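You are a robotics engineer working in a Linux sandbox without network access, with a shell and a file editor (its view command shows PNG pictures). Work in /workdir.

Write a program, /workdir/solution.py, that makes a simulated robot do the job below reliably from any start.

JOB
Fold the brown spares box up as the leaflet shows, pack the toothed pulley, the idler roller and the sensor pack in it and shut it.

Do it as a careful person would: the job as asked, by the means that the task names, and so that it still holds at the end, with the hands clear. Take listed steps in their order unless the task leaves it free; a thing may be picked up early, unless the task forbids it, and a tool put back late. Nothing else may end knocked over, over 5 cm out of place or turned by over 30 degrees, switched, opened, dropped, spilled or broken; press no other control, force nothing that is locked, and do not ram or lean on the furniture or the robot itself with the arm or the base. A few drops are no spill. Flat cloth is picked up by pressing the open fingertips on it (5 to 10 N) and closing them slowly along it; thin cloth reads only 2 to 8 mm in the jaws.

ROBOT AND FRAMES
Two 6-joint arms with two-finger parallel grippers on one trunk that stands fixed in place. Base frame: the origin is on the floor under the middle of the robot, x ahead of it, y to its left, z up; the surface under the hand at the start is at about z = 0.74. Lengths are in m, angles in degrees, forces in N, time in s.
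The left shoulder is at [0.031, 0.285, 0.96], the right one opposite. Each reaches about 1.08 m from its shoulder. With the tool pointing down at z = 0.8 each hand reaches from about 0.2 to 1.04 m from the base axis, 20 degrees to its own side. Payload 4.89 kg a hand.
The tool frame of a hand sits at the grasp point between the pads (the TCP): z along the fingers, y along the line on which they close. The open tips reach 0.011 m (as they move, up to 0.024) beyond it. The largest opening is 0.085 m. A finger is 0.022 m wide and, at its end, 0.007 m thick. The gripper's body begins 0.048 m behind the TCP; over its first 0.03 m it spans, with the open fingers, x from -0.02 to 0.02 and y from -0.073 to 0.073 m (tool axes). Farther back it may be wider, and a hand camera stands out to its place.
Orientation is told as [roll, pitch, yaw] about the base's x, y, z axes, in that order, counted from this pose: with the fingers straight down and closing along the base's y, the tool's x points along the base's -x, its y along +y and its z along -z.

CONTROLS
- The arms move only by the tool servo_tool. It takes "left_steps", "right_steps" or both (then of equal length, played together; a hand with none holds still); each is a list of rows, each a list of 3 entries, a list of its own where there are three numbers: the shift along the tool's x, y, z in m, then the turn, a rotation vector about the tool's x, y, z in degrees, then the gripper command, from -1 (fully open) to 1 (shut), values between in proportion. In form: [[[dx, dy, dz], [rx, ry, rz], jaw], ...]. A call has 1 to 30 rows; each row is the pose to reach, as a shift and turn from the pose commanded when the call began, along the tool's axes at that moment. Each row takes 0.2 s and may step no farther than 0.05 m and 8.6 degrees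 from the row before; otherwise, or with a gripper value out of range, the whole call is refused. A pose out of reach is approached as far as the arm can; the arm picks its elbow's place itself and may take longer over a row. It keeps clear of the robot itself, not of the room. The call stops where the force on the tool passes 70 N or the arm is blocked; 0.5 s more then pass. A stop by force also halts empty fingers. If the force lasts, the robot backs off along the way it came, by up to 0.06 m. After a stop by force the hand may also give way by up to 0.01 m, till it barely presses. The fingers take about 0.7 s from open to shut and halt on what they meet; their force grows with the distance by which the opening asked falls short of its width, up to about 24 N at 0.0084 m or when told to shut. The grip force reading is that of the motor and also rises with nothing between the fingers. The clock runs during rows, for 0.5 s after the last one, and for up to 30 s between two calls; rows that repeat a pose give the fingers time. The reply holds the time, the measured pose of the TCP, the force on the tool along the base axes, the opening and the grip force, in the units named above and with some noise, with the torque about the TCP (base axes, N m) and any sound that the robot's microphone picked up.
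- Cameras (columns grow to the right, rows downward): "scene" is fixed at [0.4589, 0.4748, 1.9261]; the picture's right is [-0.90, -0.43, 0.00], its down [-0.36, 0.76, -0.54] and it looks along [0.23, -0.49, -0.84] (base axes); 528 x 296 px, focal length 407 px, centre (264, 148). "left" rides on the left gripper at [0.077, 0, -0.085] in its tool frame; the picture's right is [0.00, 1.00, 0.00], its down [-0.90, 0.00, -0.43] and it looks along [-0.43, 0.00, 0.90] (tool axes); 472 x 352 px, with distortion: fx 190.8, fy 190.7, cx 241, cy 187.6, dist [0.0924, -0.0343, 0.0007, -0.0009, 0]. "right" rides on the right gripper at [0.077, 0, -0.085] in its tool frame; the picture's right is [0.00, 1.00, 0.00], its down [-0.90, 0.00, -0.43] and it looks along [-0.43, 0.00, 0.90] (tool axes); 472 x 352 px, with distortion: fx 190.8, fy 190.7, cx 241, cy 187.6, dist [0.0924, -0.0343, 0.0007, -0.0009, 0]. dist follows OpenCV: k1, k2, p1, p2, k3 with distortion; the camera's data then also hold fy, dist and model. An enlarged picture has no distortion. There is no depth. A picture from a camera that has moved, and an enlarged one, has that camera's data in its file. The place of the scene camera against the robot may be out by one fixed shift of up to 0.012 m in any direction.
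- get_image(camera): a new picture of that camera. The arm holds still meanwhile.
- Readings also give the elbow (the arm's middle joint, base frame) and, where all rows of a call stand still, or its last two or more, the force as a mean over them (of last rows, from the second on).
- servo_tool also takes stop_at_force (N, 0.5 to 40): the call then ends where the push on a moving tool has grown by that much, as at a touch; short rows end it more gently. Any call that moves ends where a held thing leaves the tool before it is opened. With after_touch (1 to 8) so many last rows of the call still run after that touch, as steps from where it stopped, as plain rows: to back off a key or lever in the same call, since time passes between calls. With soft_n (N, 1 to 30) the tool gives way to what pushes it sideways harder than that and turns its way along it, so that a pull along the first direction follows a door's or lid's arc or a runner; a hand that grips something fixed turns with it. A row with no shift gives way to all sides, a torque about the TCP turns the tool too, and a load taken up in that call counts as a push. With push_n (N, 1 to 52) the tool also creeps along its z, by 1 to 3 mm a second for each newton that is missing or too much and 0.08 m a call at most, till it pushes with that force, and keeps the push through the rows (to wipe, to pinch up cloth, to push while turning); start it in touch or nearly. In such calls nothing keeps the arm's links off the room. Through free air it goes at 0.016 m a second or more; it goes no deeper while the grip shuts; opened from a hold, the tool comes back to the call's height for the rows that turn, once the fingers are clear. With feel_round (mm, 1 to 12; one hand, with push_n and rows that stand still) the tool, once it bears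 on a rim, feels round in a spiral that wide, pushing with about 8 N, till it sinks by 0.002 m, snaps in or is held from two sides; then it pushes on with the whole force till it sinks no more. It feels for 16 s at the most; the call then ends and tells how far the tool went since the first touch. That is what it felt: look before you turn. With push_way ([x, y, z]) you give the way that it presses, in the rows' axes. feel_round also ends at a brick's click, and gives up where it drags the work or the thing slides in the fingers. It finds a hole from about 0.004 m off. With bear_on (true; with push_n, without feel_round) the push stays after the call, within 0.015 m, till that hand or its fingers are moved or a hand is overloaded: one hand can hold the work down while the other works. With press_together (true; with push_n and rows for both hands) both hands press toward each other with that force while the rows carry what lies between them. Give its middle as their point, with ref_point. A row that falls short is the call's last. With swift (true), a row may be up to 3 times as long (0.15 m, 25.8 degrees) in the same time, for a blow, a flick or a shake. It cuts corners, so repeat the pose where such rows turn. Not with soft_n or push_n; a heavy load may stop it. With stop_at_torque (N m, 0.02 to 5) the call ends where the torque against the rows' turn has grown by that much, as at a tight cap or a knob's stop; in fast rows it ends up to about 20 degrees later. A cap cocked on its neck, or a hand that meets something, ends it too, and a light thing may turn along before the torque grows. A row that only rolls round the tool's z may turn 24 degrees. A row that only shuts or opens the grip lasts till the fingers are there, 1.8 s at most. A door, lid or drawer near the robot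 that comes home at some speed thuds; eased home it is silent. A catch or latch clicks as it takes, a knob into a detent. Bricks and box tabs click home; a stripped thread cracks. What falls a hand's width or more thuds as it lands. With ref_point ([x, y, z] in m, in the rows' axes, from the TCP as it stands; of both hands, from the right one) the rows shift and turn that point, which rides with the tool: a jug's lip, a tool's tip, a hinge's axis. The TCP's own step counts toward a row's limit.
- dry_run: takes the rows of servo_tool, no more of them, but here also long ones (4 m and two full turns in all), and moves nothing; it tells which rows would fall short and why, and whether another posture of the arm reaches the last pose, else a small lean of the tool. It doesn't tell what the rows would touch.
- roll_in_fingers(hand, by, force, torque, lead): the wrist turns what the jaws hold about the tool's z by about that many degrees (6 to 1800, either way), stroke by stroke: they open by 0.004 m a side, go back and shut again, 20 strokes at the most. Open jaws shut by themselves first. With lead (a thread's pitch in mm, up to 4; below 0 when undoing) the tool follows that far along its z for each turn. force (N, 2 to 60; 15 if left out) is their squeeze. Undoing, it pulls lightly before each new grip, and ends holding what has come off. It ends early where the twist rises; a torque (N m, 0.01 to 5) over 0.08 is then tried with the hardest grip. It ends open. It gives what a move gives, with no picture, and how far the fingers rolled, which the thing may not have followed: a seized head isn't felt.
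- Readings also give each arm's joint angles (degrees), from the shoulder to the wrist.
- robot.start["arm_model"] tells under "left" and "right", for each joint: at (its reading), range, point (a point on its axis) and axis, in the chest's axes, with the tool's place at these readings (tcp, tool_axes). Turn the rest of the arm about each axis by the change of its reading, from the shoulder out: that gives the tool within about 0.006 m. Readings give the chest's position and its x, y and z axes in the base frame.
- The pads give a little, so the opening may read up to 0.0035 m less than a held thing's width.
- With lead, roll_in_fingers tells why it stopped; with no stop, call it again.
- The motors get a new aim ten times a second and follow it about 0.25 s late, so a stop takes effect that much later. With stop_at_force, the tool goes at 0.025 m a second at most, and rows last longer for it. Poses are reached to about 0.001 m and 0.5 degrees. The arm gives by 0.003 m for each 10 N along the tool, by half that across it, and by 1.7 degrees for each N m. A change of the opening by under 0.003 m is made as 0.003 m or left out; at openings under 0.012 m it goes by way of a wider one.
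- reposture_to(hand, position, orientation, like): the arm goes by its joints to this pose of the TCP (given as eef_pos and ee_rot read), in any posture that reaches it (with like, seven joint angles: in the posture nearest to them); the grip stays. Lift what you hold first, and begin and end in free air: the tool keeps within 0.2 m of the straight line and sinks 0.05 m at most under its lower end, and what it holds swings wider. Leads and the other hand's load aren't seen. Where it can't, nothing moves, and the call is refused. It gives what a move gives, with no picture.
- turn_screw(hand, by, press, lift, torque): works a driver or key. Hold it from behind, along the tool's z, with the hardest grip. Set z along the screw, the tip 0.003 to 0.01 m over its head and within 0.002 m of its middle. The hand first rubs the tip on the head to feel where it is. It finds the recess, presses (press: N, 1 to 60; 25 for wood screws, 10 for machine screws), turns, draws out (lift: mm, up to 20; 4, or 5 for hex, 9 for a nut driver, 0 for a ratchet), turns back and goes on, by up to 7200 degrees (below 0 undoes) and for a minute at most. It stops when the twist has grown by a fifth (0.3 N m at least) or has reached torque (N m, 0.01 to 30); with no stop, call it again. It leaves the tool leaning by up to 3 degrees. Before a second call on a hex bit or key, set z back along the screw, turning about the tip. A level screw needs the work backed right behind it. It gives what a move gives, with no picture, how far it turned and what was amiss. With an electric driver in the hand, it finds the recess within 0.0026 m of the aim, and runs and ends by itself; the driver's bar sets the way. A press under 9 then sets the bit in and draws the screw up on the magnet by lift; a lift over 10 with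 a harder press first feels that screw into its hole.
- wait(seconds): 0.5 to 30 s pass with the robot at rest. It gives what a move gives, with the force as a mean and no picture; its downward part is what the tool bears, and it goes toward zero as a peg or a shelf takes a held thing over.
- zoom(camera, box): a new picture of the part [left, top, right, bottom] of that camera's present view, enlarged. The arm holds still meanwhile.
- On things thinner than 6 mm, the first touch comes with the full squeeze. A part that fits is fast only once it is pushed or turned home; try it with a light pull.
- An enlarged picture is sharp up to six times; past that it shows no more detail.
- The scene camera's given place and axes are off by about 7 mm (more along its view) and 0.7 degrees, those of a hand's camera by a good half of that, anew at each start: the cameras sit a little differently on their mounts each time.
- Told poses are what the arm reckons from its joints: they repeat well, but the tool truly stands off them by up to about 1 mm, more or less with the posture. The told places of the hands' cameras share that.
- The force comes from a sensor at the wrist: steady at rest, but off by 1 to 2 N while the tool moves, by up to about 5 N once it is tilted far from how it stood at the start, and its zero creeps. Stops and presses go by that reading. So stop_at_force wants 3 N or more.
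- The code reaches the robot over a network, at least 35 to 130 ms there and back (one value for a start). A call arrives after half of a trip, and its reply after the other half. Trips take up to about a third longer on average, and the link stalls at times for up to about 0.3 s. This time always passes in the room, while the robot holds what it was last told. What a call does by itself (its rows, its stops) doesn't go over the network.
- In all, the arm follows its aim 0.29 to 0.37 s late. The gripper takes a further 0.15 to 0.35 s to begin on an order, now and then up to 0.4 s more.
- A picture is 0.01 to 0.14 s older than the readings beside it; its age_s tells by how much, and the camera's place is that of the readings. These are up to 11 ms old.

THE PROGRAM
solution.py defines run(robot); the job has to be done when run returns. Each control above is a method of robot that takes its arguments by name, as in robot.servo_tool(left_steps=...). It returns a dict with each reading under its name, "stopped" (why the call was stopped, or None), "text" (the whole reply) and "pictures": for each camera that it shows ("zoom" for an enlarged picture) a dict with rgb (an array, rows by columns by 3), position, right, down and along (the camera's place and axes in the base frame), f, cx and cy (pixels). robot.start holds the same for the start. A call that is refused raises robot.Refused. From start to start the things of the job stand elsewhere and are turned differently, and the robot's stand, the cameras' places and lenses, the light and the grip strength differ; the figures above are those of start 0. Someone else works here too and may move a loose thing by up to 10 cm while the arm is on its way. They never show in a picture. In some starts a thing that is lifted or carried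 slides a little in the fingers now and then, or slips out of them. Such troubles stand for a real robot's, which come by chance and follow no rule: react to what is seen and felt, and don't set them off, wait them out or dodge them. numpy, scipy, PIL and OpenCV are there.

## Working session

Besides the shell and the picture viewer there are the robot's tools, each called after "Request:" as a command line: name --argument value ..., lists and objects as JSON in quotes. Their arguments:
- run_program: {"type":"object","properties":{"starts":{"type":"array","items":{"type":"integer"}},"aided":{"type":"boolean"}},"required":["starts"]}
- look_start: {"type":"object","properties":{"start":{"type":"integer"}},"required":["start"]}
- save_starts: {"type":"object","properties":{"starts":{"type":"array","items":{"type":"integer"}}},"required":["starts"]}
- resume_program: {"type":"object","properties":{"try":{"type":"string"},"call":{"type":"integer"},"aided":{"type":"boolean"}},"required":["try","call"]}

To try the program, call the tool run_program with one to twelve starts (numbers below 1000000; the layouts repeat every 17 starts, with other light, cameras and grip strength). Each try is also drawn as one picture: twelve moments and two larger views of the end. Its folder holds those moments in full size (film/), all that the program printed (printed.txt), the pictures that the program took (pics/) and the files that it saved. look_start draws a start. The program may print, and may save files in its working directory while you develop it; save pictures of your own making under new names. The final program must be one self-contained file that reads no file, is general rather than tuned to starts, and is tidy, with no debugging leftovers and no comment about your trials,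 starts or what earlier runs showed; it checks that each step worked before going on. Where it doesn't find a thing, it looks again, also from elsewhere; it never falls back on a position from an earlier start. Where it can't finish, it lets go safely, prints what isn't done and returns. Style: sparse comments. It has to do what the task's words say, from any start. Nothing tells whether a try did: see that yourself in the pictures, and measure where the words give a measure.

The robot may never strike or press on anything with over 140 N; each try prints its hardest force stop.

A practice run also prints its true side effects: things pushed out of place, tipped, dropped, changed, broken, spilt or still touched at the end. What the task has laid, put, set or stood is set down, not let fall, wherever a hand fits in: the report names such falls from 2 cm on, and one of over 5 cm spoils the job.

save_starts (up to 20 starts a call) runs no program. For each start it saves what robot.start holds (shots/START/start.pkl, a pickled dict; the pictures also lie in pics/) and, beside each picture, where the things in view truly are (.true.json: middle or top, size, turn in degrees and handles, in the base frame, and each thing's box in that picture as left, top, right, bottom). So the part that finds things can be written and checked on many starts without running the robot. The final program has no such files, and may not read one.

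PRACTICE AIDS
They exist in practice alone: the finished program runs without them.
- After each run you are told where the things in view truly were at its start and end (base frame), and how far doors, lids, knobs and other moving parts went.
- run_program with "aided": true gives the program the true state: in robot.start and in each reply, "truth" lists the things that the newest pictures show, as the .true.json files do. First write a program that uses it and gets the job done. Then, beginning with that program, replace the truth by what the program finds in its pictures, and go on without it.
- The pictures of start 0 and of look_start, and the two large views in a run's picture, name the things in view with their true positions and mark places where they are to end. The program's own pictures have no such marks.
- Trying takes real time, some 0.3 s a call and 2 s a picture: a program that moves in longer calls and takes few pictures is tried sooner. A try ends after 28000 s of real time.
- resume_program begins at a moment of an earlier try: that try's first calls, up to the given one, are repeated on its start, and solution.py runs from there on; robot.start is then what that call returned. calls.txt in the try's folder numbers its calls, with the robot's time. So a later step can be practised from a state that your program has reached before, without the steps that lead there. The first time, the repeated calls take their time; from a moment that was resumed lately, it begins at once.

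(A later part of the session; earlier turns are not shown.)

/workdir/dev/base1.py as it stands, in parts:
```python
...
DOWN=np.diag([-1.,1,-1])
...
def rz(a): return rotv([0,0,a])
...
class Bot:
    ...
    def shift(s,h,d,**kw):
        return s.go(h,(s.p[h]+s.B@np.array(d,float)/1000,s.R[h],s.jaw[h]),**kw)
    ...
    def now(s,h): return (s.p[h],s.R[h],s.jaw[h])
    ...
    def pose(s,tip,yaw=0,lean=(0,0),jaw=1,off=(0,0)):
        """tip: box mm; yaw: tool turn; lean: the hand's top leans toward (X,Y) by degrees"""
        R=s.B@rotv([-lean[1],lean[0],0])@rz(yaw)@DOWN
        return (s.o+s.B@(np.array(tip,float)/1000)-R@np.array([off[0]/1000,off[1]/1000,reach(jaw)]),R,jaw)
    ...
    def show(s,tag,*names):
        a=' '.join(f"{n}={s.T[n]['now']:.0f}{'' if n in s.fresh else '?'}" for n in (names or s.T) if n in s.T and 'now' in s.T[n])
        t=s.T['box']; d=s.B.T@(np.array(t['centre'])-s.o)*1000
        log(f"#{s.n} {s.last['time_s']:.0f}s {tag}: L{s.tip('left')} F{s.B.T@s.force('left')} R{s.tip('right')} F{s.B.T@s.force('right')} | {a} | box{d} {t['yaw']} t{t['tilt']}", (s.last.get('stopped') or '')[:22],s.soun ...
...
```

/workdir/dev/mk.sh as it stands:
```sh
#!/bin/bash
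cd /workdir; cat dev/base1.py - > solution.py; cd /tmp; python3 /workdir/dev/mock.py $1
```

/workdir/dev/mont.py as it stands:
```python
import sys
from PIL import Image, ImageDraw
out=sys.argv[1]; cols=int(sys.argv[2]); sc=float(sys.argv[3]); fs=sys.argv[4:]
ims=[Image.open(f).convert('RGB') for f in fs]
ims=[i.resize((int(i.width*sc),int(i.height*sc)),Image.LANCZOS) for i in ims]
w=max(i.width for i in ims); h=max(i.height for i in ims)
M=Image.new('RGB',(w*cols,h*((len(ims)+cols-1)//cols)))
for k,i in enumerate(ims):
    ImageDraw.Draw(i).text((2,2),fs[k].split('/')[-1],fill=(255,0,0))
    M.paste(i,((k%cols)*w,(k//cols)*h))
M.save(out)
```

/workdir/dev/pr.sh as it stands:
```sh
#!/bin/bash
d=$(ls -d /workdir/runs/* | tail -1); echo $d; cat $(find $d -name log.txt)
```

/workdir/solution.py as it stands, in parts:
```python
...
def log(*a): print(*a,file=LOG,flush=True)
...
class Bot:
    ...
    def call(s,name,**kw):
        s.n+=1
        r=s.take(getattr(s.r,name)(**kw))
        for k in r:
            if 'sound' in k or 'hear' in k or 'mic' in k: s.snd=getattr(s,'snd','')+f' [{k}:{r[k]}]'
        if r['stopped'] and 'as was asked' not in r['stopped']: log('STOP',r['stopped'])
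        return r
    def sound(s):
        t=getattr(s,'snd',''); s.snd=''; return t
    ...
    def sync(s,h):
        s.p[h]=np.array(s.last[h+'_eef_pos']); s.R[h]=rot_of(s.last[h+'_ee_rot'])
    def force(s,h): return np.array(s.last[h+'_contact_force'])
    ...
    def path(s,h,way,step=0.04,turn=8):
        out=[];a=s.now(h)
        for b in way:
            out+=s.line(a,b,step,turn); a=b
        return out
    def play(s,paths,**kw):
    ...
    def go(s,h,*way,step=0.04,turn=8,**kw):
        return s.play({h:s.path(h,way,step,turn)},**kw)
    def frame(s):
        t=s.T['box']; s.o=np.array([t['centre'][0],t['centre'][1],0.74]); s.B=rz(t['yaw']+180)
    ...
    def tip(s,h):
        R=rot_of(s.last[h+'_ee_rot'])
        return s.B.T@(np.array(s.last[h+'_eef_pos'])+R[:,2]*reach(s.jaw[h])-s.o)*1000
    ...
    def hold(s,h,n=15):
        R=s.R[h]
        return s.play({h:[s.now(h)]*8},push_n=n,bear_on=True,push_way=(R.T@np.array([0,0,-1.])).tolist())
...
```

```bash
cd /workdir
dev/mk.sh <<'E'
def run(robot):
    b=Bot(robot); b.frame(); P=b.pose
    b.play({'left':b.path('left',[P((40,60,150),0,(10,25)),P((40,60,15),0,(10,25))]),'right':b.path('right',[P((-170,-30,150)),P((-170,-30,30))])})
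    b.call('get_image',camera='right')
    b.go('left',P((40,60,6),0,(10,25)),step=0.004)
    b.hold('left',40)
    def sh(tag):
        b.call('wait',seconds=0.5)
        F=b.B.T@b.force('right'); t=np.radians(b.T['RS']['now'])
        log(tag,b.tip('right'),F,b.T['RS']['now'],b.T['RF']['now'],'Ft %.1f'%-(F[0]*np.sin(t)+F[2]*np.cos(t)),b.B.T@(np.array(b.T['box']['centre'])-b.o)*1000,b.sound())
    Q=lambda x,z,l=2.5:P((x,-20,z),90,(-l,0),-1,(0,42.5))
    b.go('right',Q(-150,30)); b.go('right',Q(-150,6)); b.call('wait',seconds=0.5); b.sync('right')
    b.go('right',Q(-149,-0.3),step=0.001); sh('table')
    for a,l in ((0,2.5),(4,2.5),(8,6),(12,14),(16,22),(20,30),(25,35),(30,40),(35,40),(40,40)):
        t=np.radians(a); r=53-8
        b.go('right',Q(-91.5-r*np.cos(t),-0.3+53*np.sin(t)*(1 if a<20 else 0.93),l),step=0.001,turn=2); sh(f'a{a}')
        if a>5 and b.T['RS']['now']<2: return
    b.call('get_image',camera='right')
    for top in (40,55,70,85,100,115,130):
        for a in (top-7,top):
            t=np.radians(a); r=42
            b.go('right',Q(-91.5-r*np.cos(t),r*np.sin(t),30),step=0.003,turn=3); sh(f'a{a}')
        for a in range(top-15,max(top-61,5),-15):
            t=np.radians(a)
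            b.go('right',Q(-91.5-r*np.cos(t),r*np.sin(t),30),step=0.005); sh(f'   back{a}')
    b.call('wait',seconds=10); sh('w')
    b.call('get_image',camera='right')
E
```

```text
Traceback (most recent call last):
  File "/workdir/dev/mock.py", line 35, in <module>
    with contextlib.redirect_stdout(io.StringIO()): runpy.run_path('/workdir/solution.py')['run'](m)
                                                    ~~~~~~~~~~~~~~~~~~~~~~~~~~~~~~~~~~~~~~~~~~~~~^^^
  File "/workdir/solution.py", line 95, in run
    b.go('right',Q(-149,-0.3),step=0.001); sh('table')
                                           ~~^^^^^^^^^
  File "/workdir/solution.py", line 92, in sh
    log(tag,b.tip('right'),F,b.T['RS']['now'],b.T['RF']['now'],'Ft %.1f'%-(F[0]*np.sin(t)+F[2]*np.cos(t)),b.B.T@(np.array(b.T['box']['centre'])-b.o)*1000,b.sound())
                                              ~~~^^^^^^
KeyError: 'RF'
```

Request:
run_program --starts '[3]' --aided true

```text
start 3: the program ran to its end; ended at 36 s after 19 calls; force stops 0; side effects: spares box is still touched; picture: runs/013_start3/film.png
truly, at the start (base frame, m): brown spares box middle [0.65, -0.151, 0.741], turned -169.0 degrees; toothed pulley middle [0.625, 0.118, 0.75], turned -167.0 degrees; brown spares box inside top [0.65, -0.153, 0.743], turned -169.0 degrees; idler roller middle [0.855, 0.053, 0.75], turned 4.0 degrees; sensor pack middle [0.659, 0.209, 0.75], turned -80.0 degrees; brown spares box back wall middle [0.671, -0.262, 0.741], turned to -0.0 degrees (shut 90.0, open 0.0); brown spares box right back ear middle [0.555, -0.284, 0.741], turned to 0.0 degrees (shut 90.0, open 0.0); brown spares box left back ear middle [0.787, -0.24, 0.741], turned to 0.0 degrees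 (shut 90.0, open 0.0); brown spares box right side middle [0.534, -0.173, 0.741], turned to 0.0 degrees (shut 90.0, open 0.0); brown spares box left side middle [0.766, -0.129, 0.741], turned to 0.0 degrees (shut 90.0, open 0.0); brown spares box lid middle [0.691, -0.368, 0.741], turned to 0.0 degrees (shut 90.0, open 0.0); brown spares box right lid wing middle [0.586, -0.392, 0.741], turned to 0.0 degrees (shut 90.0, open 0.0); brown spares box front wall middle [0.629, -0.04, 0.741], turned to -0.0 degrees (shut 90.0, open 0.0); brown spares box left lid wing middle [0.797, -0.352, 0.741], turned to 0.0 degrees (shut 90.0, open 0.0); leaflet middle [0.955, -0.231, 0.873], turned -95.0 degrees; brown spares box wall top middle [0.623, -0.01, 0.741], turned to -0.0 degrees (shut 90.0, open 0.0)
truly, at the end (base frame, m): brown spares box middle [0.654, -0.151, 0.741], turned -169.0 degrees; toothed pulley middle [0.625, 0.118, 0.75], turned -167.0 degrees; brown spares box inside top [0.655, -0.153, 0.743], turned -169.0 degrees; idler roller middle [0.855, 0.053, 0.75], turned 4.0 degrees; sensor pack middle [0.659, 0.209, 0.75], turned -80.0 degrees; brown spares box right side middle [0.538, -0.174, 0.741], turned to -0.0 degrees (shut 90.0, open 0.0); brown spares box front wall middle [0.633, -0.04, 0.742], turned to 0.1 degrees (shut 90.0, open 0.0); brown spares box wall top middle [0.627, -0.011, 0.742], turned to -0.0 degrees (shut 90.0, open 0.0); brown spares box left front ear middle [0.749, -0.018, 0.742], turned to 0.1 degrees (shut 90.0, open 0.0); brown spares box right back ear middle [0.56, -0.284, 0.742], turned to -0.0 degrees (shut 90.0, open 0.0); brown spares box left side middle [0.77, -0.129, 0.741], turned to 0.1 degrees (shut 90.0, open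 0.0); brown spares box inner wall middle [0.621, 0.018, 0.742], turned to -0.0 degrees (shut 90.0, open 0.0); brown spares box right front ear middle [0.517, -0.063, 0.741], turned to 0.0 degrees (shut 90.0, open 0.0); brown spares box back wall middle [0.676, -0.262, 0.742], turned to 0.0 degrees (shut 90.0, open 0.0); brown spares box left back ear middle [0.792, -0.239, 0.742], turned to 0.0 degrees (shut 90.0, open 0.0); brown spares box right lid wing middle [0.592, -0.392, 0.742], turned to -0.0 degrees (shut 90.0, open 0.0)
truly, parts that move: brown spares box back wall turns from 90 (shut) to 0 (open) degrees: -0 at the start, -0 to -0 on the way, 0 at the end; brown spares box right back ear turns from 90 (shut) to 0 (open) degrees: 0 at the start, 0 to 0 on the way, -0 at the end; brown spares box left back ear turns from 90 (shut) to 0 (open) degrees: 0 at the start, 0 to 0 on the way, 0 at the end; brown spares box right side turns from 90 (shut) to 0 (open) degrees: 0 at the start, 0 to 9.7 on the way, -0 at the end; brown spares box left side turns from 90 (shut) to 0 (open) degrees: 0 at the start, 0 to 0.1 on the way, 0.1 at the end; brown spares box lid turns from 90 (shut) to 0 (open) degrees: 0 at the start, 0 to 0 on the way, 0 at the end; brown spares box right lid wing turns from 90 (shut) to 0 (open) degrees: 0 at the start, 0 to 0 on the way, -0 at the end; brown spares box front wall turns from 90 (shut) to 0 (open) degrees: -0 at the start, -0 to 0.1 on the way, 0.1 at the end
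```

```bash
cd /workdir; dev/pr.sh
```

```text
/workdir/runs/013_start3
table [-106.5  -19.9    1.7] [0.  0.6 0.9] -0.0 0.0 Ft -0.9 [0. 0. 1.] 
a0 [-97.9 -21.5   1. ] [-13.1  -4.1   1.6] -0.0 0.0 Ft -1.6 [ 2.9 -0.6  1. ] 
a4 [-97.5 -21.1   3.5] [-10.3  -4.3  -0.5] 2.9 0.0 Ft 1.0 [ 3.9 -0.8  1. ] 
a8 [-97.1 -21.   10.2] [-9.4 -4.7 -0.9] 6.9 0.0 Ft 2.0 [ 3.9 -0.8  1. ] 
a12 [-97.  -20.6  19.3] [-7.2 -2.8 -1.9] 9.7 0.0 Ft 3.1 [ 3.9 -0.8  1. ] 
a16 [-95.8 -20.3  30.1] [ 0.1  0.1 -1.1] -0.0 0.0 Ft 1.1 [ 3.9 -0.8  1. ] 
```

```bash
cd /workdir; cat >> dev/base1.py <<'E'
    def press(s,h,way,n,d=(0,0,0),rows=3,**kw):
        w=s.B@np.array(way,float); w/=np.linalg.norm(w)
        p,R,j=s.now(h); d=s.B@np.array(d,float)/1000
        return s.play({h:[(p+d*(i+1)/rows,R,j) for i in range(rows)]},push_n=float(n),push_way=(R.T@w).tolist(),**kw)
    def F(s,h): return s.B.T@s.force(h)
    def ang(s,n): return s.T[n]['now'] if n in s.T else 0.
E
dev/mk.sh <<'E'
def run(robot):
    b=Bot(robot); b.frame(); P=b.pose
    b.play({'left':b.path('left',[P((40,60,150),0,(10,25)),P((40,60,15),0,(10,25))]),'right':b.path('right',[P((-170,-30,150)),P((-170,-30,30))])})
    b.call('get_image',camera='right')
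    b.go('left',P((40,60,6),0,(10,25)),step=0.004)
    def sh(tag):
        F=b.F('right'); t=np.radians(b.ang('RS'))
        log(tag,b.F('left'),b.tip('right'),F,b.ang('RS'),b.ang('RF'),'Ft %.1f'%-(F[0]*np.sin(t)+F[2]*np.cos(t)),b.B.T@(np.array(b.T['box']['centre'])-b.o)*1000,b.sound())
    b.hold('left',45); sh('hold')
    for k in range(2):
        d=(b.F('left')-[5,0,0])*0.2; d[2]=0
        b.press('left',(0,0,-1),45,d,bear_on=True); sh('null')
    Q=lambda x,z,l=2.5:P((x,-20,z),90,(-l,0),-1,(0,42.5))
    b.go('right',Q(-150,30)); b.go('right',Q(-150,6)); b.call('wait',seconds=0.5); b.sync('right')
    b.go('right',Q(-149,-0.3),step=0.001); sh('table')
    b.go('right',Q(-143,-0.3),step=0.001); sh('edge')
    b.press('right',(1,0,0),18,(0,0,0),rows=5); sh('push')
    b.press('right',(1,0,0),18,(0,b.F('right')[1]*0.2,0),rows=3); sh('push')
    for a in range(0,70,5):
        t=np.radians(a+2.5); L=53*np.radians(5)
        b.press('right',(np.cos(t),0,-np.sin(t)),18 if a<40 else 12,(L*np.sin(t),b.F('right')[1]*0.15,L*np.cos(t)),rows=3); sh(f'a{a+5}')
        if a>5 and b.ang('RS')<2: return
    b.call('get_image',camera='right')
    b.shift('right',(-40,0,0),step=0.004); sh('rel')
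    b.call('wait',seconds=10); sh('w')
    b.call('get_image',camera='right')
E
```

```text
mock ok 14 calls 22 s
```

Request:
run_program --starts '[3]' --aided true

```text
start 3: the program ran to its end; ended at 59 s after 31 calls; force stops 0; side effects: spares box is still touched; picture: runs/014_start3/film.png
truly, at the start (base frame, m): brown spares box middle [0.65, -0.151, 0.741], turned -169.0 degrees; toothed pulley middle [0.625, 0.118, 0.75], turned -167.0 degrees; brown spares box inside top [0.65, -0.153, 0.743], turned -169.0 degrees; idler roller middle [0.855, 0.053, 0.75], turned 4.0 degrees; sensor pack middle [0.659, 0.209, 0.75], turned -80.0 degrees; brown spares box back wall middle [0.671, -0.262, 0.741], turned to -0.0 degrees (shut 90.0, open 0.0); brown spares box right back ear middle [0.555, -0.284, 0.741], turned to 0.0 degrees (shut 90.0, open 0.0); brown spares box left back ear middle [0.787, -0.24, 0.741], turned to 0.0 degrees (shut 90.0, open 0.0); brown spares box right side middle [0.534, -0.173, 0.741], turned to 0.0 degrees (shut 90.0, open 0.0); brown spares box left side middle [0.766, -0.129, 0.741], turned to 0.0 degrees (shut 90.0, open 0.0); brown spares box lid middle [0.691, -0.368, 0.741], turned to 0.0 degrees (shut 90.0, open 0.0); brown spares box right lid wing middle [0.586, -0.392, 0.741], turned to 0.0 degrees (shut 90.0, open 0.0); brown spares box front wall middle [0.629, -0.04, 0.741], turned to -0.0 degrees (shut 90.0, open 0.0); brown spares box left lid wing middle [0.797, -0.352, 0.741], turned to 0.0 degrees (shut 90.0, open 0.0); leaflet middle [0.955, -0.231, 0.873], turned -95.0 degrees; brown spares box wall top middle [0.623, -0.01, 0.741], turned to -0.0 degrees (shut 90.0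, open 0.0)
truly, at the end (base frame, m): brown spares box middle [0.654, -0.152, 0.741], turned -168.0 degrees; toothed pulley middle [0.625, 0.118, 0.75], turned -167.0 degrees; brown spares box inside top [0.654, -0.153, 0.743], turned -168.0 degrees; idler roller middle [0.855, 0.053, 0.75], turned 4.0 degrees; sensor pack middle [0.659, 0.209, 0.75], turned -80.0 degrees; brown spares box right side middle [0.544, -0.176, 0.758], turned to 38.1 degrees (shut 90.0, open 0.0); brown spares box front wall middle [0.629, -0.041, 0.742], turned to 0.1 degrees (shut 90.0, open 0.0); brown spares box wall top middle [0.623, -0.012, 0.742], turned to -0.0 degrees (shut 90.0, open 0.0); brown spares box left front ear middle [0.745, -0.017, 0.742], turned to 0.1 degrees (shut 90.0, open 0.0); brown spares box right back ear middle [0.568, -0.286, 0.758], turned to -0.0 degrees (shut 90.0, open 0.0); brown spares box left side middle [0.769, -0.126, 0.741], turned to 0.1 degrees (shut 90.0, open 0.0); brown spares box inner wall middle [0.617, 0.017, 0.742], turned to -0.0 degrees (shut 90.0, open 0.0); brown spares box right front ear middle [0.52, -0.066, 0.758], turned to 0.0 degrees (shut 90.0, open 0.0); brown spares box back wall middle [0.678, -0.262, 0.742], turned to 0.0 degrees (shut 90.0, open 0.0); brown spares box left back ear middle [0.793, -0.236, 0.742], turned to 0.0 degrees (shut 90.0, open 0.0); brown spares box right lid wing middle [0.597, -0.394, 0.742], turned to -0.0 degrees (shut 90.0, open 0.0)
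truly, parts that move: brown spares box back wall turns from 90 (shut) to 0 (open) degrees: -0 at the start, -0 to -0 on the way, 0 at the end; brown spares box right back ear turns from 90 (shut) to 0 (open) degrees: 0 at the start, 0 to 0 on the way, -0 at the end; brown spares box left back ear turns from 90 (shut) to 0 (open) degrees: 0 at the start, 0 to 0 on the way, 0 at the end; brown spares box right side turns from 90 (shut) to 0 (open) degrees: 0 at the start, 0 to 75.7 on the way, 38.1 at the end; brown spares box left side turns from 90 (shut) to 0 (open) degrees: 0 at the start, 0 to 0.1 on the way, 0.1 at the end; brown spares box lid turns from 90 (shut) to 0 (open) degrees: 0 at the start, 0 to 0 on the way, 0 at the end; brown spares box right lid wing turns from 90 (shut) to 0 (open) degrees: 0 at the start, 0 to 0 on the way, -0 at the end; brown spares box front wall turns from 90 (shut) to 0 (open) degrees: -0 at the start, -0 to 0.1 on the way, 0.1 at the end
```

```bash
cd /workdir; dev/pr.sh
```

```text
/workdir/runs/014_start3
hold [-13.1   8.8  44.5] [-171.6  -29.6   30.9] [0.6 0.2 0.6] 0.0 0.0 Ft -0.6 [0. 0. 1.] 
null [-4.2  2.7 42.2] [-171.4  -29.7   30.7] [0.2 0.1 0.7] 0.0 0.0 Ft -0.7 [0. 0. 1.] 
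null [ 0.1  2.6 44.6] [-171.4  -29.6   30.7] [0.7 0.3 0.5] 0.0 0.0 Ft -0.5 [0. 0. 1.] 
table [-0.1  2.8 44.5] [-106.2  -20.1    1.8] [0.2 0.2 0.1] -0.0 0.0 Ft -0.1 [0. 0. 1.] 
edge [ 0.1  2.4 44.4] [-101.8  -20.7    1.5] [-3.9 -1.5  0.2] 0.0 0.0 Ft -0.2 [0. 0. 1.] 
push [ 1.5  2.4 43.6] [-101.  -21.    1.] [-17.   -4.7   2.9] -0.0 0.0 Ft -2.9 [0. 0. 1.] 
push [ 1.8  2.1 43.9] [-100.8  -21.3    1. ] [-15.5  -3.    2.6] -0.0 0.0 Ft -2.6 [ 1.  -0.2  1. ] 
a5 [ 2.9  1.9 43.4] [-99.5 -22.6   4.2] [-13.5  -2.4  -0.1] 3.6 0.0 Ft 0.9 [ 2.  -0.4  1. ] 
a10 [ 3.6  1.8 43.2] [-98.1 -23.1   9.3] [-18.9  -4.9  -0.5] 9.2 0.0 Ft 3.5 [ 2.  -0.4  1. ] 
a15 [ 4.4  1.7 43.1] [-96.9 -23.5  13.5] [-16.8  -3.2   0. ] 13.8 0.0 Ft 4.0 [ 2.8 -1.6  1. ] 
a20 [ 4.9  1.3 42.9] [-95.1 -24.3  18.4] [-15.9  -2.6   1.2] 19.3 0.0 Ft 4.1 [ 2.8 -1.6  1. ] 
a25 [ 5.6  1.6 42.5] [-92.6 -24.8  22.5] [-17.8  -4.5   2.7] 24.7 0.0 Ft 5.0 [ 2.8 -1.6  1. ] 
a30 [ 6.   1.3 42.6] [-89.5 -25.   27.9] [-17.2  -1.4   5.3] 31.1 0.0 Ft 4.3 [ 3.7 -1.7  1. ] 
a35 [ 6.2  1.5 42.8] [-86.5 -24.9  32.2] [-15.4  -0.9   5.7] 36.7 0.0 Ft 4.6 [ 3.7 -1.7  1. ] 
a40 [ 6.4  1.4 42.5] [-83.  -25.2  36.1] [-15.3  -0.7   8.3] 42.5 0.0 Ft 4.2 [ 3.7 -1.7  1. ] 
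a45 [ 6.3  1.3 42.6] [-79.3 -25.3  40.6] [-10.3   0.8   5.7] 48.5 0.0 Ft 4.0 [ 3.7 -1.7  1. ] 
a50 [ 6.3  1.3 43. ] [-75.7 -25.4  43.2] [-9.4 -1.2  5.8] 53.2 0.0 Ft 4.1 [ 3.7 -1.7  1. ] 
a55 [ 6.   1.3 42.6] [-71.4 -25.   46.4] [-9.2  0.5  7.2] 59.1 0.0 Ft 4.2 [ 3.7 -1.7  1. ] 
a60 [ 5.9  1.2 42.7] [-67.  -25.1  48.5] [-8.   0.8  7.6] 64.3 0.0 Ft 3.9 [ 3.7 -1.7  1. ] 
a65 [ 6.   1.4 42.7] [-62.1 -24.9  51. ] [-7.6  0.4  8.2] 70.2 0.0 Ft 4.3 [ 3.7 -1.7  1. ] 
a70 [ 6.   1.5 42.7] [-57.3 -24.9  52.6] [-5.7 -0.7  9. ] 75.7 0.0 Ft 3.3 [ 3.7 -1.7  1. ] 
rel [ 5.4  1.7 43.3] [-95.7 -24.8  48.6] [1.4 0.1 0. ] 38.1 0.0 Ft -0.8 [ 3.7 -1.7  1. ] 
w [ 4.8  1.6 43.2] [-95.6 -24.8  48.7] [1.1 0.1 0. ] 38.1 0.0 Ft -0.7 [ 3.7 -1.7  1. ] 
```

```bash
cd /workdir
dev/mk.sh <<'E'
def run(robot):
    b=Bot(robot); b.frame(); P=b.pose
    def sh(tag):
        F=b.F('right'); t=np.radians(b.ang('RS'))
        log(tag,b.tip('right'),F,b.ang('RS'),b.ang('RF'),'Ft %.1f'%-(F[0]*np.sin(t)+F[2]*np.cos(t)),b.sound())
    def Q(a):
        t=np.radians(a)
        if a<90: x,z=-91.5-53*np.cos(t)-1.4*np.sin(t),1.4+53*np.sin(t)-11
        else: x,z=-91.5-42*np.cos(t)-1.4*np.sin(t),1.4+42*np.sin(t)-1.4*np.cos(t)
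        return P((x,-20,z),0,(0,0),1,(-11,0))
    b.shift('right',(0,0,60))
    b.go('right',P((-170,-20,100)),P((-170,-20,20)))
    b.call('get_image',camera='right')
    a0=30
    for top in (60,90,105,120,135,150,165):
        b.go('right',*[Q(a) for a in np.linspace(a0,top,8)],step=0.004); sh(f'top{top}')
        b.go('right',*[Q(a) for a in np.linspace(top,top-15,3)],step=0.004); sh(f'   -15')
        b.go('right',*[Q(a) for a in np.linspace(top-15,top-30,3)],step=0.004); sh(f'   -30')
        a0=max(top-90,25)
        b.go('right',*[Q(a) for a in np.linspace(top-30,a0,8)],step=0.004); sh(f'   rel')
    b.call('wait',seconds=30); sh('w')
    b.call('wait',seconds=30); sh('w')
    b.call('get_image',camera='right')
E
```

```text
mock ok 30 calls 83 s
```

Request:
resume_program --try "014_start3" --call 30 --aided true

```text
start 3: the program ran to its end; ended at 213 s after 34 calls; force stops 0; side effects: spares box is still touched; picture: runs/015_start3/film.png
truly, at the start (base frame, m): brown spares box middle [0.65, -0.151, 0.741], turned -169.0 degrees; toothed pulley middle [0.625, 0.118, 0.75], turned -167.0 degrees; brown spares box inside top [0.65, -0.153, 0.743], turned -169.0 degrees; idler roller middle [0.855, 0.053, 0.75], turned 4.0 degrees; sensor pack middle [0.659, 0.209, 0.75], turned -80.0 degrees; brown spares box back wall middle [0.671, -0.262, 0.741], turned to -0.0 degrees (shut 90.0, open 0.0); brown spares box right back ear middle [0.555, -0.284, 0.741], turned to 0.0 degrees (shut 90.0, open 0.0); brown spares box left back ear middle [0.787, -0.24, 0.741], turned to 0.0 degrees (shut 90.0, open 0.0); brown spares box right side middle [0.534, -0.173, 0.741], turned to 0.0 degrees (shut 90.0, open 0.0);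 brown spares box left side middle [0.766, -0.129, 0.741], turned to 0.0 degrees (shut 90.0, open 0.0); brown spares box lid middle [0.691, -0.368, 0.741], turned to 0.0 degrees (shut 90.0, open 0.0); brown spares box right lid wing middle [0.586, -0.392, 0.741], turned to 0.0 degrees (shut 90.0, open 0.0); brown spares box front wall middle [0.629, -0.04, 0.741], turned to -0.0 degrees (shut 90.0, open 0.0); brown spares box left lid wing middle [0.797, -0.352, 0.741], turned to 0.0 degrees (shut 90.0, open 0.0); leaflet middle [0.955, -0.231, 0.873], turned -95.0 degrees; brown spares box wall top middle [0.623, -0.01, 0.741], turned to -0.0 degrees (shut 90.0, open 0.0)
truly, at the end (base frame, m): brown spares box middle [0.653, -0.152, 0.741], turned -167.0 degrees; toothed pulley middle [0.625, 0.118, 0.75], turned -167.0 degrees; brown spares box inside top [0.653, -0.154, 0.743], turned -167.0 degrees; idler roller middle [0.855, 0.053, 0.75], turned 4.0 degrees; sensor pack middle [0.659, 0.209, 0.75], turned -80.0 degrees; brown spares box right side middle [0.562, -0.173, 0.768], turned to 86.0 degrees (shut 90.0, open 0.0); brown spares box front wall middle [0.628, -0.042, 0.742], turned to 0.1 degrees (shut 90.0, open 0.0); brown spares box wall top middle [0.621, -0.013, 0.742], turned to -0.0 degrees (shut 90.0, open 0.0); brown spares box left front ear middle [0.743, -0.017, 0.742], turned to 0.1 degrees (shut 90.0, open 0.0); brown spares box right back ear middle [0.57, -0.282, 0.767], turned to -33.2 degrees (shut 90.0, open 0.0); brown spares box left side middle [0.768, -0.126, 0.742], turned to 0.2 degrees (shut 90.0, open 0.0); brown spares box inner wall middle [0.615, 0.016, 0.742], turned to -0.0 degrees (shut 90.0, open 0.0); brown spares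 box right front ear middle [0.523, -0.071, 0.767], turned to -33.2 degrees (shut 90.0, open 0.0); brown spares box back wall middle [0.678, -0.263, 0.742], turned to 0.0 degrees (shut 90.0, open 0.0); brown spares box left back ear middle [0.793, -0.236, 0.742], turned to 0.1 degrees (shut 90.0, open 0.0); brown spares box right lid wing middle [0.597, -0.395, 0.742], turned to -0.0 degrees (shut 90.0, open 0.0)
truly, parts that move: brown spares box back wall turns from 90 (shut) to 0 (open) degrees: -0 at the start, -0 to 0.1 on the way, 0 at the end; brown spares box right back ear turns from 90 (shut) to 0 (open) degrees: 0 at the start, -53.8 to 0 on the way, -33.2 at the end; brown spares box left back ear turns from 90 (shut) to 0 (open) degrees: 0 at the start, 0 to 0.1 on the way, 0.1 at the end; brown spares box right side turns from 90 (shut) to 0 (open) degrees: 0 at the start, 0 to 154.9 on the way, 86 at the end; brown spares box left side turns from 90 (shut) to 0 (open) degrees: 0 at the start, 0 to 0.2 on the way, 0.2 at the end; brown spares box lid turns from 90 (shut) to 0 (open) degrees: 0 at the start, 0 to 0 on the way, 0 at the end; brown spares box right lid wing turns from 90 (shut) to 0 (open) degrees: 0 at the start, 0 to 0 on the way, -0 at the end; brown spares box front wall turns from 90 (shut) to 0 (open) degrees: -0 at the start, -0 to 0.1 on the way, 0.1 at the end
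```

```bash
cd /workdir; dev/pr.sh
```

```text
/workdir/runs/015_start3
top60 [-131.3  -19.8   35.7] [-2.6  0.1  0.2] 58.7 0.0 Ft 2.2 
   -15 [-141.2  -20.4   27.3] [-0.8 -0.   0.3] 44.9 0.0 Ft 0.4 
   -30 [-149.3  -19.6   16.6] [ 0.3 -0.3  0.4] 38.2 0.0 Ft -0.5 
   rel [-150.9  -19.5   12.1] [ 0.3 -0.3  0.2] 38.2 0.0 Ft -0.3 
top90 [-104.9  -19.8   43.3] [-4.1  0.   1.2] 89.1 0.0 Ft 4.1 
   -15 [-117.8  -19.8   40.7] [-0.8 -0.4 -0.1] 74.9 0.0 Ft 0.8 
   -30 [-130.4  -20.3   36.2] [-0.8  0.5  1.2] 60.0 0.0 Ft 0.1 
   rel [-151.   -19.9   12.6] [-0.2  0.1  0.3] 44.6 0.0 Ft -0.1 
top105 [-93.8 -19.7  42.2] [-3.3  1.2  2.1] 104.0 0.0 Ft 3.7 
   -15 [-104.8  -19.9   42.8] [-1.3  0.4  0.4] 89.7 0.0 Ft 1.3 
   -30 [-118.1  -19.8   41.1] [-0.4 -0.3  0.6] 74.9 0.0 Ft 0.2 
   rel [-151.4  -19.8   12. ] [-0.1 -0.5  0.3] 52.5 0.0 Ft -0.1 
top120 [-83.5 -19.5  38.3] [-3.6  0.3  1.4] 119.4 0.0 Ft 3.8 
   -15 [-93.4 -19.9  41.9] [-1.1 -0.6  1. ] 105.1 0.0 Ft 1.4 
   -30 [-104.2  -20.1   42.9] [-1.  -0.4  1.4] 90.5 0.0 Ft 1.0 
   rel [-149.7  -19.4   16.4] [ 0.6 -0.2  0.5] 61.1 0.0 Ft -0.7 
top135 [-75.3 -19.8  32.4] [-4.5 -0.1  1.1] 133.6 -0.1 Ft 4.0 
   -15 [-83.2 -19.9  37.9] [-1.4 -1.2  1.3] 120.2 -0.1 Ft 1.9 
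   -30 [-93.5 -19.7  42.1] [-0.9 -0.4  1.6] 105.0 -0.1 Ft 1.3 
   rel [-141.4  -19.6   27.6] [0.1 0.1 0.2] 69.8 -0.1 Ft -0.2 
top150 [-69.7 -19.5  26.8] [-9.9 -0.7 10.1] 143.6 -17.7 Ft 14.0 
   -15 [-74.4 -20.   32.3] [-1.8 -0.2  0.9] 134.3 -7.5 Ft 1.9 
   -30 [-83.5 -20.1  38.1] [-0.9 -0.6  0.1] 119.7 -7.5 Ft 0.8 
   rel [-130.5  -20.2   35.7] [ 0.6 -0.4  0.4] 78.0 -7.5 Ft -0.7 
top165 [-65.3 -19.6  19.5] [-12.1  -0.5  16.8] 154.9 -53.9 Ft 20.3 
   -15 [-67.3 -19.8  23.8] [-3.3  0.4  1.8] 148.9 -45.8 Ft 3.2 
   -30 [-74.3 -20.   32.2] [-0.9 -0.3  1.7] 134.4 -33.3 Ft 1.8 
   rel [-117.8  -20.    40.7] [ 0.4 -0.2  0.1] 86.1 -33.3 Ft -0.4 
w [-117.8  -20.    40.7] [ 0.4 -0.3 -0.1] 86.1 -33.2 Ft -0.4 
w [-117.8  -20.    40.7] [ 0.4 -0.2  0.1] 86.0 -33.2 Ft -0.4 
```

```bash
cd /workdir
cat >> dev/base1.py <<'E'
Z=np.array([0,0,1.])
def V(*a): return np.array(a,float)
def box_d(b): return b.B.T@(np.array(b.T['box']['centre'])-b.o)*1000
def sh(b,tag,h,*names):
    log(f'#{b.n}',tag,b.tip(h),b.F(h),' '.join(f"{n}={b.ang(n):.0f}{'' if n in b.fresh else '?'}" for n in names),box_d(b)[:2],b.T['box']['yaw'],b.sound())
def hold_at(b,h,xy,lean,n=45,bias=(0,0),yaw=0,z=6):
    b.go(h,b.pose((*xy,90),yaw,lean),b.pose((*xy,z+10),yaw,lean))
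    b.go(h,b.pose((*xy,z),yaw,lean),step=0.004)
    b.hold(h,n)
    for k in range(2):
        d=(b.F(h)-[*bias,0])*0.22; d[2]=0
        if np.linalg.norm(d)<0.6: break
        b.press(h,(0,0,-1),n,d,bear_on=True)
def unhold(b,h,up=90):
    b.shift(h,(0,0,20),step=0.01); b.sync(h); b.shift(h,(0,0,up-20))
def lift(b,h,H,u,L,yaw,name,n=18,top=50):
    H=V(*H,0);u=V(*u,0); v=np.cross(Z,u)
    side=np.sign((rz(yaw)@DOWN)[:,1]@u)
    Q=lambda r,z:b.pose(H+u*r+Z*z,yaw,u[:2]*2.5,-1,(0,42.5*side))
    b.go(h,Q(L+6,90),Q(L+6,8)); b.call('wait',seconds=0.5); b.sync(h)
    b.go(h,Q(L+5,-1),step=0.002); sh(b,'table',h)
    b.go(h,Q(L-2,-1),step=0.002); sh(b,'edge',h)
    b.press(h,-u,n,rows=4); sh(b,'push',h)
    a0=0
    for a in (6,18,34,top):
        t0,t1=np.radians([a0,a]); t=(t0+t1)/2
        d=L*(u*(np.cos(t1)-np.cos(t0))+Z*(np.sin(t1)-np.sin(t0)))+v*(b.F(h)@v)*0.15
        b.press(h,-u*np.cos(t)-Z*np.sin(t),n if a<40 else n*0.7,d,rows=4); sh(b,f'a{a}',h,name); a0=a
    b.shift(h,u*12-Z*3,step=0.003); b.shift(h,u*12,step=0.006); b.sync(h); sh(b,'rel',h,name)
    b.shift(h,Z*50)
def sweep_pose(b,H,u,L,a,yaw,half,lean=(0,0),grip=11):
    H=V(*H,0);u=V(*u,0);t=np.radians(a)
    r=L if a<90 else L-grip
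    x,z=r*np.cos(t)+1.4*np.sin(t),1.4+r*np.sin(t)-(grip if a<90 else 1.4*np.cos(t))
    return b.pose(H+u*(x+half)+Z*z,yaw,lean)
def sweep(b,h,H,u,L,a0,a1,yaw,half,**k):
    b.go(h,*[sweep_pose(b,H,u,L,a,yaw,half,**k) for a in np.linspace(a0,a1,int(abs(a1-a0)/7)+2)],step=0.008)
def ear_pose(b,sx,sy,side,e,h=26,r=33,yaw=0):
    t=np.radians(side); e=np.radians(e)
    up=V(sx*np.cos(t),0,np.sin(t)); inn=V(-sx*np.sin(t),0,np.cos(t)); fw=V(0,sy,0)
    d=fw*np.cos(e)+inn*np.sin(e); n=fw*np.sin(e)-inn*np.cos(e)
    sup=1.4+9*abs(n@inn)+7*abs(n@fw)+3
    return b.pose(V(sx*91.5,sy*84,1.4)+up*h+d*r+n*sup,yaw,(sx*(90-side),0))
def ear(b,h,sx,sy,side,top,name,sname):
    b.go(h,ear_pose(b,sx,sy,side,-15,100),ear_pose(b,sx,sy,side,-15))
    b.go(h,*[ear_pose(b,sx,sy,side,e) for e in np.linspace(-15,90,9)],step=0.008); sh(b,'ear90',h,name,sname)
    b.go(h,*[ear_pose(b,sx,sy,side,e) for e in np.linspace(90,top,6)],step=0.008); sh(b,'eartop',h,name,sname)
    b.go(h,*[ear_pose(b,sx,sy,side,e) for e in np.linspace(top,50,8)],step=0.008); sh(b,'earrel',h,name,sname)
    b.go(h,ear_pose(b,sx,sy,side,50,100))
E
dev/mk.sh <<'E'
def run(robot):
    b=Bot(robot); b.frame(); P=b.pose
    b.go('right',P((0,-100,200),90,(0,0),-1))
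    b.call('get_image',camera='right')
    for sx,name in ((-1,'RS'),(1,'LS')):
        b.frame()
        hold_at(b,'left',(-sx*35,55),(-sx*10,25),bias=(-sx*5,0)); sh(b,'hold','left')
        H,u=(sx*91.5,-15),(sx,0)
        lift(b,'right',H,u,53,90,name)
        b.frame()
        b.go('right',P((sx*165,-15,90)),P((sx*165,-15,8)))
        b.call('get_image',camera='right')
        sweep(b,'right',H,u,53,18,135,0,11); sh(b,'top','right',name)
        if sx<0: b.call('wait',seconds=30)
        else:
            for k in range(3):
                sweep(b,'right',H,u,53,135,55,0,11); sh(b,'rel','right',name)
                sweep(b,'right',H,u,53,55,135,0,11); sh(b,'top','right',name)
        sweep(b,'right',H,u,53,135,55,0,11); sh(b,'rel','right',name)
        b.shift('right',(0,0,70)); b.go('right',P((0,-140,160)))
        if sx<0: unhold(b,'left')
    b.frame(); b.call('get_image',camera='right')
    unhold(b,'left'); b.frame(); hold_at(b,'left',(0,40),(0,25),n=20)
    ear(b,'right',1,-1,b.ang('LS'),145,'LB','LS')
    ear(b,'right',-1,-1,b.ang('RS'),145,'RB','RS')
    b.go('right',P((0,-140,160)))
    unhold(b,'left',150); b.go('left',P((0,150,170)))
    b.frame(); hold_at(b,'right',(0,-30),(0,-25),n=20)
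    b.call('get_image',camera='left')
    ear(b,'left',1,1,b.ang('LS'),145,'LF','LS')
    ear(b,'left',-1,1,b.ang('RS'),145,'RF','RS')
    b.go('left',P((0,150,170),0,(-20,0)))
    b.call('get_image',camera='left')
    b.call('wait',seconds=0.5); b.show('end')
E
```

```text
mock ok 84 calls 171 s/workdir/solution.py:57: UserWarning: Gimbal lock detected. Setting third angle to zero since it is not possible to uniquely determine all angles.
  r=s.call('servo_tool',**rows,**kw)
```

Request:
run_program --starts '[3]' --aided true

```text
start 3: the program ran to its end; ended at 229 s after 97 calls; force stops 0; side effects: spares box is still touched; picture: runs/016_start3/film.png
truly, at the start (base frame, m): brown spares box middle [0.65, -0.151, 0.741], turned -169.0 degrees; toothed pulley middle [0.625, 0.118, 0.75], turned -167.0 degrees; brown spares box inside top [0.65, -0.153, 0.743], turned -169.0 degrees; idler roller middle [0.855, 0.053, 0.75], turned 4.0 degrees; sensor pack middle [0.659, 0.209, 0.75], turned -80.0 degrees; brown spares box back wall middle [0.671, -0.262, 0.741], turned to -0.0 degrees (shut 90.0, open 0.0); brown spares box right back ear middle [0.555, -0.284, 0.741], turned to 0.0 degrees (shut 90.0, open 0.0); brown spares box left back ear middle [0.787, -0.24, 0.741], turned to 0.0 degrees (shut 90.0, open 0.0); brown spares box right side middle [0.534, -0.173, 0.741], turned to 0.0 degrees (shut 90.0, open 0.0); brown spares box left side middle [0.766, -0.129, 0.741], turned to 0.0 degrees (shut 90.0, open 0.0); brown spares box lid middle [0.691, -0.368, 0.741], turned to 0.0 degrees (shut 90.0, open 0.0); brown spares box right lid wing middle [0.586, -0.392, 0.741], turned to 0.0 degrees (shut 90.0, open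 0.0); brown spares box front wall middle [0.629, -0.04, 0.741], turned to -0.0 degrees (shut 90.0, open 0.0); brown spares box left lid wing middle [0.797, -0.352, 0.741], turned to 0.0 degrees (shut 90.0, open 0.0); leaflet middle [0.955, -0.231, 0.873], turned -95.0 degrees; brown spares box wall top middle [0.623, -0.01, 0.741], turned to -0.0 degrees (shut 90.0, open 0.0)
truly, at the end (base frame, m): brown spares box middle [0.645, -0.149, 0.741], turned -169.0 degrees; toothed pulley middle [0.625, 0.118, 0.75], turned -167.0 degrees; brown spares box inside top [0.645, -0.151, 0.743], turned -169.0 degrees; idler roller middle [0.855, 0.053, 0.75], turned 4.0 degrees; sensor pack middle [0.659, 0.209, 0.75], turned -80.0 degrees; brown spares box back wall middle [0.667, -0.26, 0.741], turned to 0.1 degrees (shut 90.0, open 0.0); brown spares box right back ear middle [0.589, -0.254, 0.776], turned to 72.0 degrees (shut 90.0, open 0.0); brown spares box left back ear middle [0.737, -0.224, 0.777], turned to 74.8 degrees (shut 90.0, open 0.0); brown spares box right side middle [0.546, -0.169, 0.766], turned to 69.7 degrees (shut 90.0, open 0.0); brown spares box left side middle [0.745, -0.129, 0.766], turned to 65.5 degrees (shut 90.0, open 0.0); brown spares box right front ear middle [0.554, -0.074, 0.776], turned to 73.9 degrees (shut 90.0, open 0.0); brown spares box left front ear middle [0.702, -0.044, 0.777], turned to 73.2 degrees (shut 90.0, open 0.0); brown spares box front wall middle [0.623, -0.038, 0.742], turned to 0.1 degrees (shut 90.0, open 0.0); brown spares box lid middle [0.688, -0.366, 0.742], turned to -0.1 degrees (shut 90.0, open 0.0); brown spares box wall top middle [0.617, -0.009, 0.742], turned to -0.0 degrees (shut 90.0, open 0.0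); brown spares box inner wall middle [0.611, 0.02, 0.742], turned to -0.0 degrees (shut 90.0, open 0.0)
truly, parts that move: brown spares box back wall turns from 90 (shut) to 0 (open) degrees: -0 at the start, -0 to 0.1 on the way, 0.1 at the end; brown spares box right back ear turns from 90 (shut) to 0 (open) degrees: 0 at the start, 0 to 139.4 on the way, 72 at the end; brown spares box left back ear turns from 90 (shut) to 0 (open) degrees: 0 at the start, 0 to 139 on the way, 74.8 at the end; brown spares box right side turns from 90 (shut) to 0 (open) degrees: 0 at the start, 0 to 133.8 on the way, 69.7 at the end; brown spares box left side turns from 90 (shut) to 0 (open) degrees: 0 at the start, 0 to 133.2 on the way, 65.5 at the end; brown spares box lid turns from 90 (shut) to 0 (open) degrees: 0 at the start, -0.1 to 0 on the way, -0.1 at the end; brown spares box right lid wing turns from 90 (shut) to 0 (open) degrees: 0 at the start, 0 to 0.1 on the way, 0.1 at the end; brown spares box front wall turns from 90 (shut) to 0 (open) degrees: -0 at the start, -0 to 0.1 on the way, 0.1 at the end
```

```bash
cd /workdir; dev/pr.sh
```

```text
/workdir/runs/016_start3
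#7 hold [35.6 54.9  4.5] [ 1.8 -0.9 43.7]  [0. 0.] -169.0 
#10 table [-107.4  -15.3    1.7] [ 0.8 -0.4  2.7]  [0. 0.] -169.0 
#11 edge [-101.7  -15.     1.4] [-4.5 -0.3  3.1]  [0. 0.] -169.0 
#12 push [-101.2  -15.2    0.7] [-17.8  -1.4   5.1]  [0. 0.] -169.0 
#13 a6 [-100.2  -16.1    4. ] [-16.5  -3.2  -0.3] RS=3 [ 1.  -0.2] -169.0 
#14 a18 [-97.6 -16.7  15.4] [-17.3  -3.7   0.3] RS=16 [ 1.  -0.2] -169.0 
#15 a34 [-90.  -16.8  30.6] [-14.8  -3.1   4.3] RS=34 [ 2.  -0.4] -169.0 
#16 a50 [-79.1 -16.8  42.9] [-8.1 -0.5  4.7] RS=52 [ 2.  -0.4] -169.0 
#18 rel [-99.3 -16.9  38.2] [ 0.7 -0.1 -0.4] RS=23 [ 2.  -0.4] -169.0 
#22 top [-74.7 -15.   33. ] [-2.9  1.4  2.9] RS=133 [0. 0.] -169.0 
#24 rel [-133.6  -15.2   33.8] [ 0.6 -0.   0.5] RS=80 [-1.   0.2] -169.0 
SHORT left [ 2.3 -1.  19.1] 
#33 hold [-38.1  55.3   5.4] [-3.4 -0.3 42.9]  [ 0.8 -1.2] -168.0 
#36 table [106.5 -15.    1.3] [-0.  -0.5  3. ]  [ 0.8 -1.2] -168.0 
#37 edge [101.6 -14.7   1. ] [6.3 0.6 0.4]  [ 0.8 -1.2] -168.0 
#38 push [101.2 -15.5   2.1] [14.6 -1.1  0. ]  [-0.2 -1. ] -168.0 
#39 a6 [ 99.8 -16.1   8.2] [16.5 -2.3 -0.1] LS=8 [-0.2 -1. ] -169.0 
#40 a18 [ 96.6 -16.5  19.2] [15.2 -2.6  0.3] LS=21 [-1.2 -0.8] -169.0 
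#41 a34 [ 88.  -16.3  33.3] [12.6 -2.3  4.6] LS=39 [-1.2 -0.8] -169.0 
#42 a50 [ 77.  -16.3  44. ] [ 8.8 -0.5  5.7] LS=55 [-1.2 -0.8] -169.0 
#44 rel [ 97.5 -16.   37.3] [ 0.2 -0.1  0.3] LS=25 [-1.2 -0.8] -169.0 
#48 top [ 74.6 -15.4  33.7] [ 3.2 -0.3  3.5] LS=132 [0. 0.] -169.0 
#49 rel [134.2 -15.5  34. ] [ 0.2 -0.   0.7] LS=68 [0. 0.] -169.0 
#50 top [ 74.5 -15.4  33. ] [ 2.3 -0.7  2.6] LS=133 [0. 0.] -169.0 
#51 rel [134.1 -15.5  34. ] [ 0.3 -0.5  0.4] LS=72 [0. 0.] -169.0 
#52 top [ 74.6 -15.5  32.9] [ 2.8 -0.7  2.3] LS=133 [0. 0.] -169.0 
#53 rel [133.9 -15.1  34.1] [-0.5  0.8  0.6] LS=74 [0. 0.] -169.0 
#54 top [ 74.6 -15.1  33. ] [ 2.7 -0.1  2.8] LS=133 [0. 0.] -169.0 
#55 rel [134.1 -15.8  34. ] [-0.4 -0.1 -1.1] LS=76 [0. 0.] -169.0 
SHORT left [ 1.2 -0.9 19.4] 
#67 ear90 [ 67.1 -95.2  34.4] [ 0.7 -2.2  0.5] LB=98 LS=87 [0. 0.] -169.0 
#68 eartop [ 67.6 -66.3  34.6] [-0.7 -1.   1.8] LB=139 LS=71 [0. 0.] -169.0 
#69 earrel [  83.  -116.9   31. ] [-0.4  0.7  1.1] LB=75 LS=68 [0. 0.] -169.0 
#72 ear90 [-63.7 -95.8  32.8] [-0.7 -2.2 -1. ] RB=95 RS=89 [0. 0.] -169.0 
#73 eartop [-64.3 -66.3  32.9] [ 0.6 -1.  -0.2] RB=139 RS=76 [0. 0.] -169.0 
#74 earrel [ -80.6 -117.1   30.2] [ 0.3  0.5 -0.4] RB=72 RS=72 [0. 0.] -169.0 
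SHORT left [ 1.8 -0.9 11.5] 
#86 ear90 [70.4 95.4 37.8] [ 1.6  1.  -1.2] LF=96 LS=83 [0. 0.] -169.0 
#87 eartop [71.5 66.2 37.8] [ 0.2 -0.6  0.4] LF=142 LS=69 [0. 0.] -169.0 
#88 earrel [ 86.8 116.8  31.2] [ 0.2 -1.4 -0.1] LF=73 LS=66 [0. 0.] -169.0 
#91 ear90 [-68.2  95.9  36.3] [-0.9  3.5 -1.2] RF=92 RS=86 [0. 0.] -169.0 
#92 eartop [-68.7  65.9  36.3] [ 0.3  2.1 -0.1] RF=142 RS=72 [0. 0.] -169.0 
#93 earrel [-84.5 116.4  30.6] [ 0.1  1.1 -0.2] RF=74 RS=70 [ 1.  -0.2] -169.0 
#97 229s end: L[ -0.1 149.9 170.1] F[-0.2  0.6 -0.1] R[  1.3 -30.3   2.9] F[-1.8  0.6 19.4] | BW=0 RB=72 LB=75 RS=70 LS=66 LID=-0 RW=0? FW=0 LW=0? WT=-0 FL=0? LF=73 IW=-0 RF=74 | box[ 1.  -0.2  1. ] -169.0 t0  
```

```bash
cd /workdir
d=runs/016_start3; ls $d/pics | grep png | tr '\n' ' '; python3 dev/mont.py pics/m.png 2 1.5 $(ls $d/pics/*png | tail -1) $d/film/11*
```

```text
000_left.png 000_right.png 000_scene.png 002_right.png 027_right.png 060_right.png 075_right.png 106_left.png 121_left.png 
```

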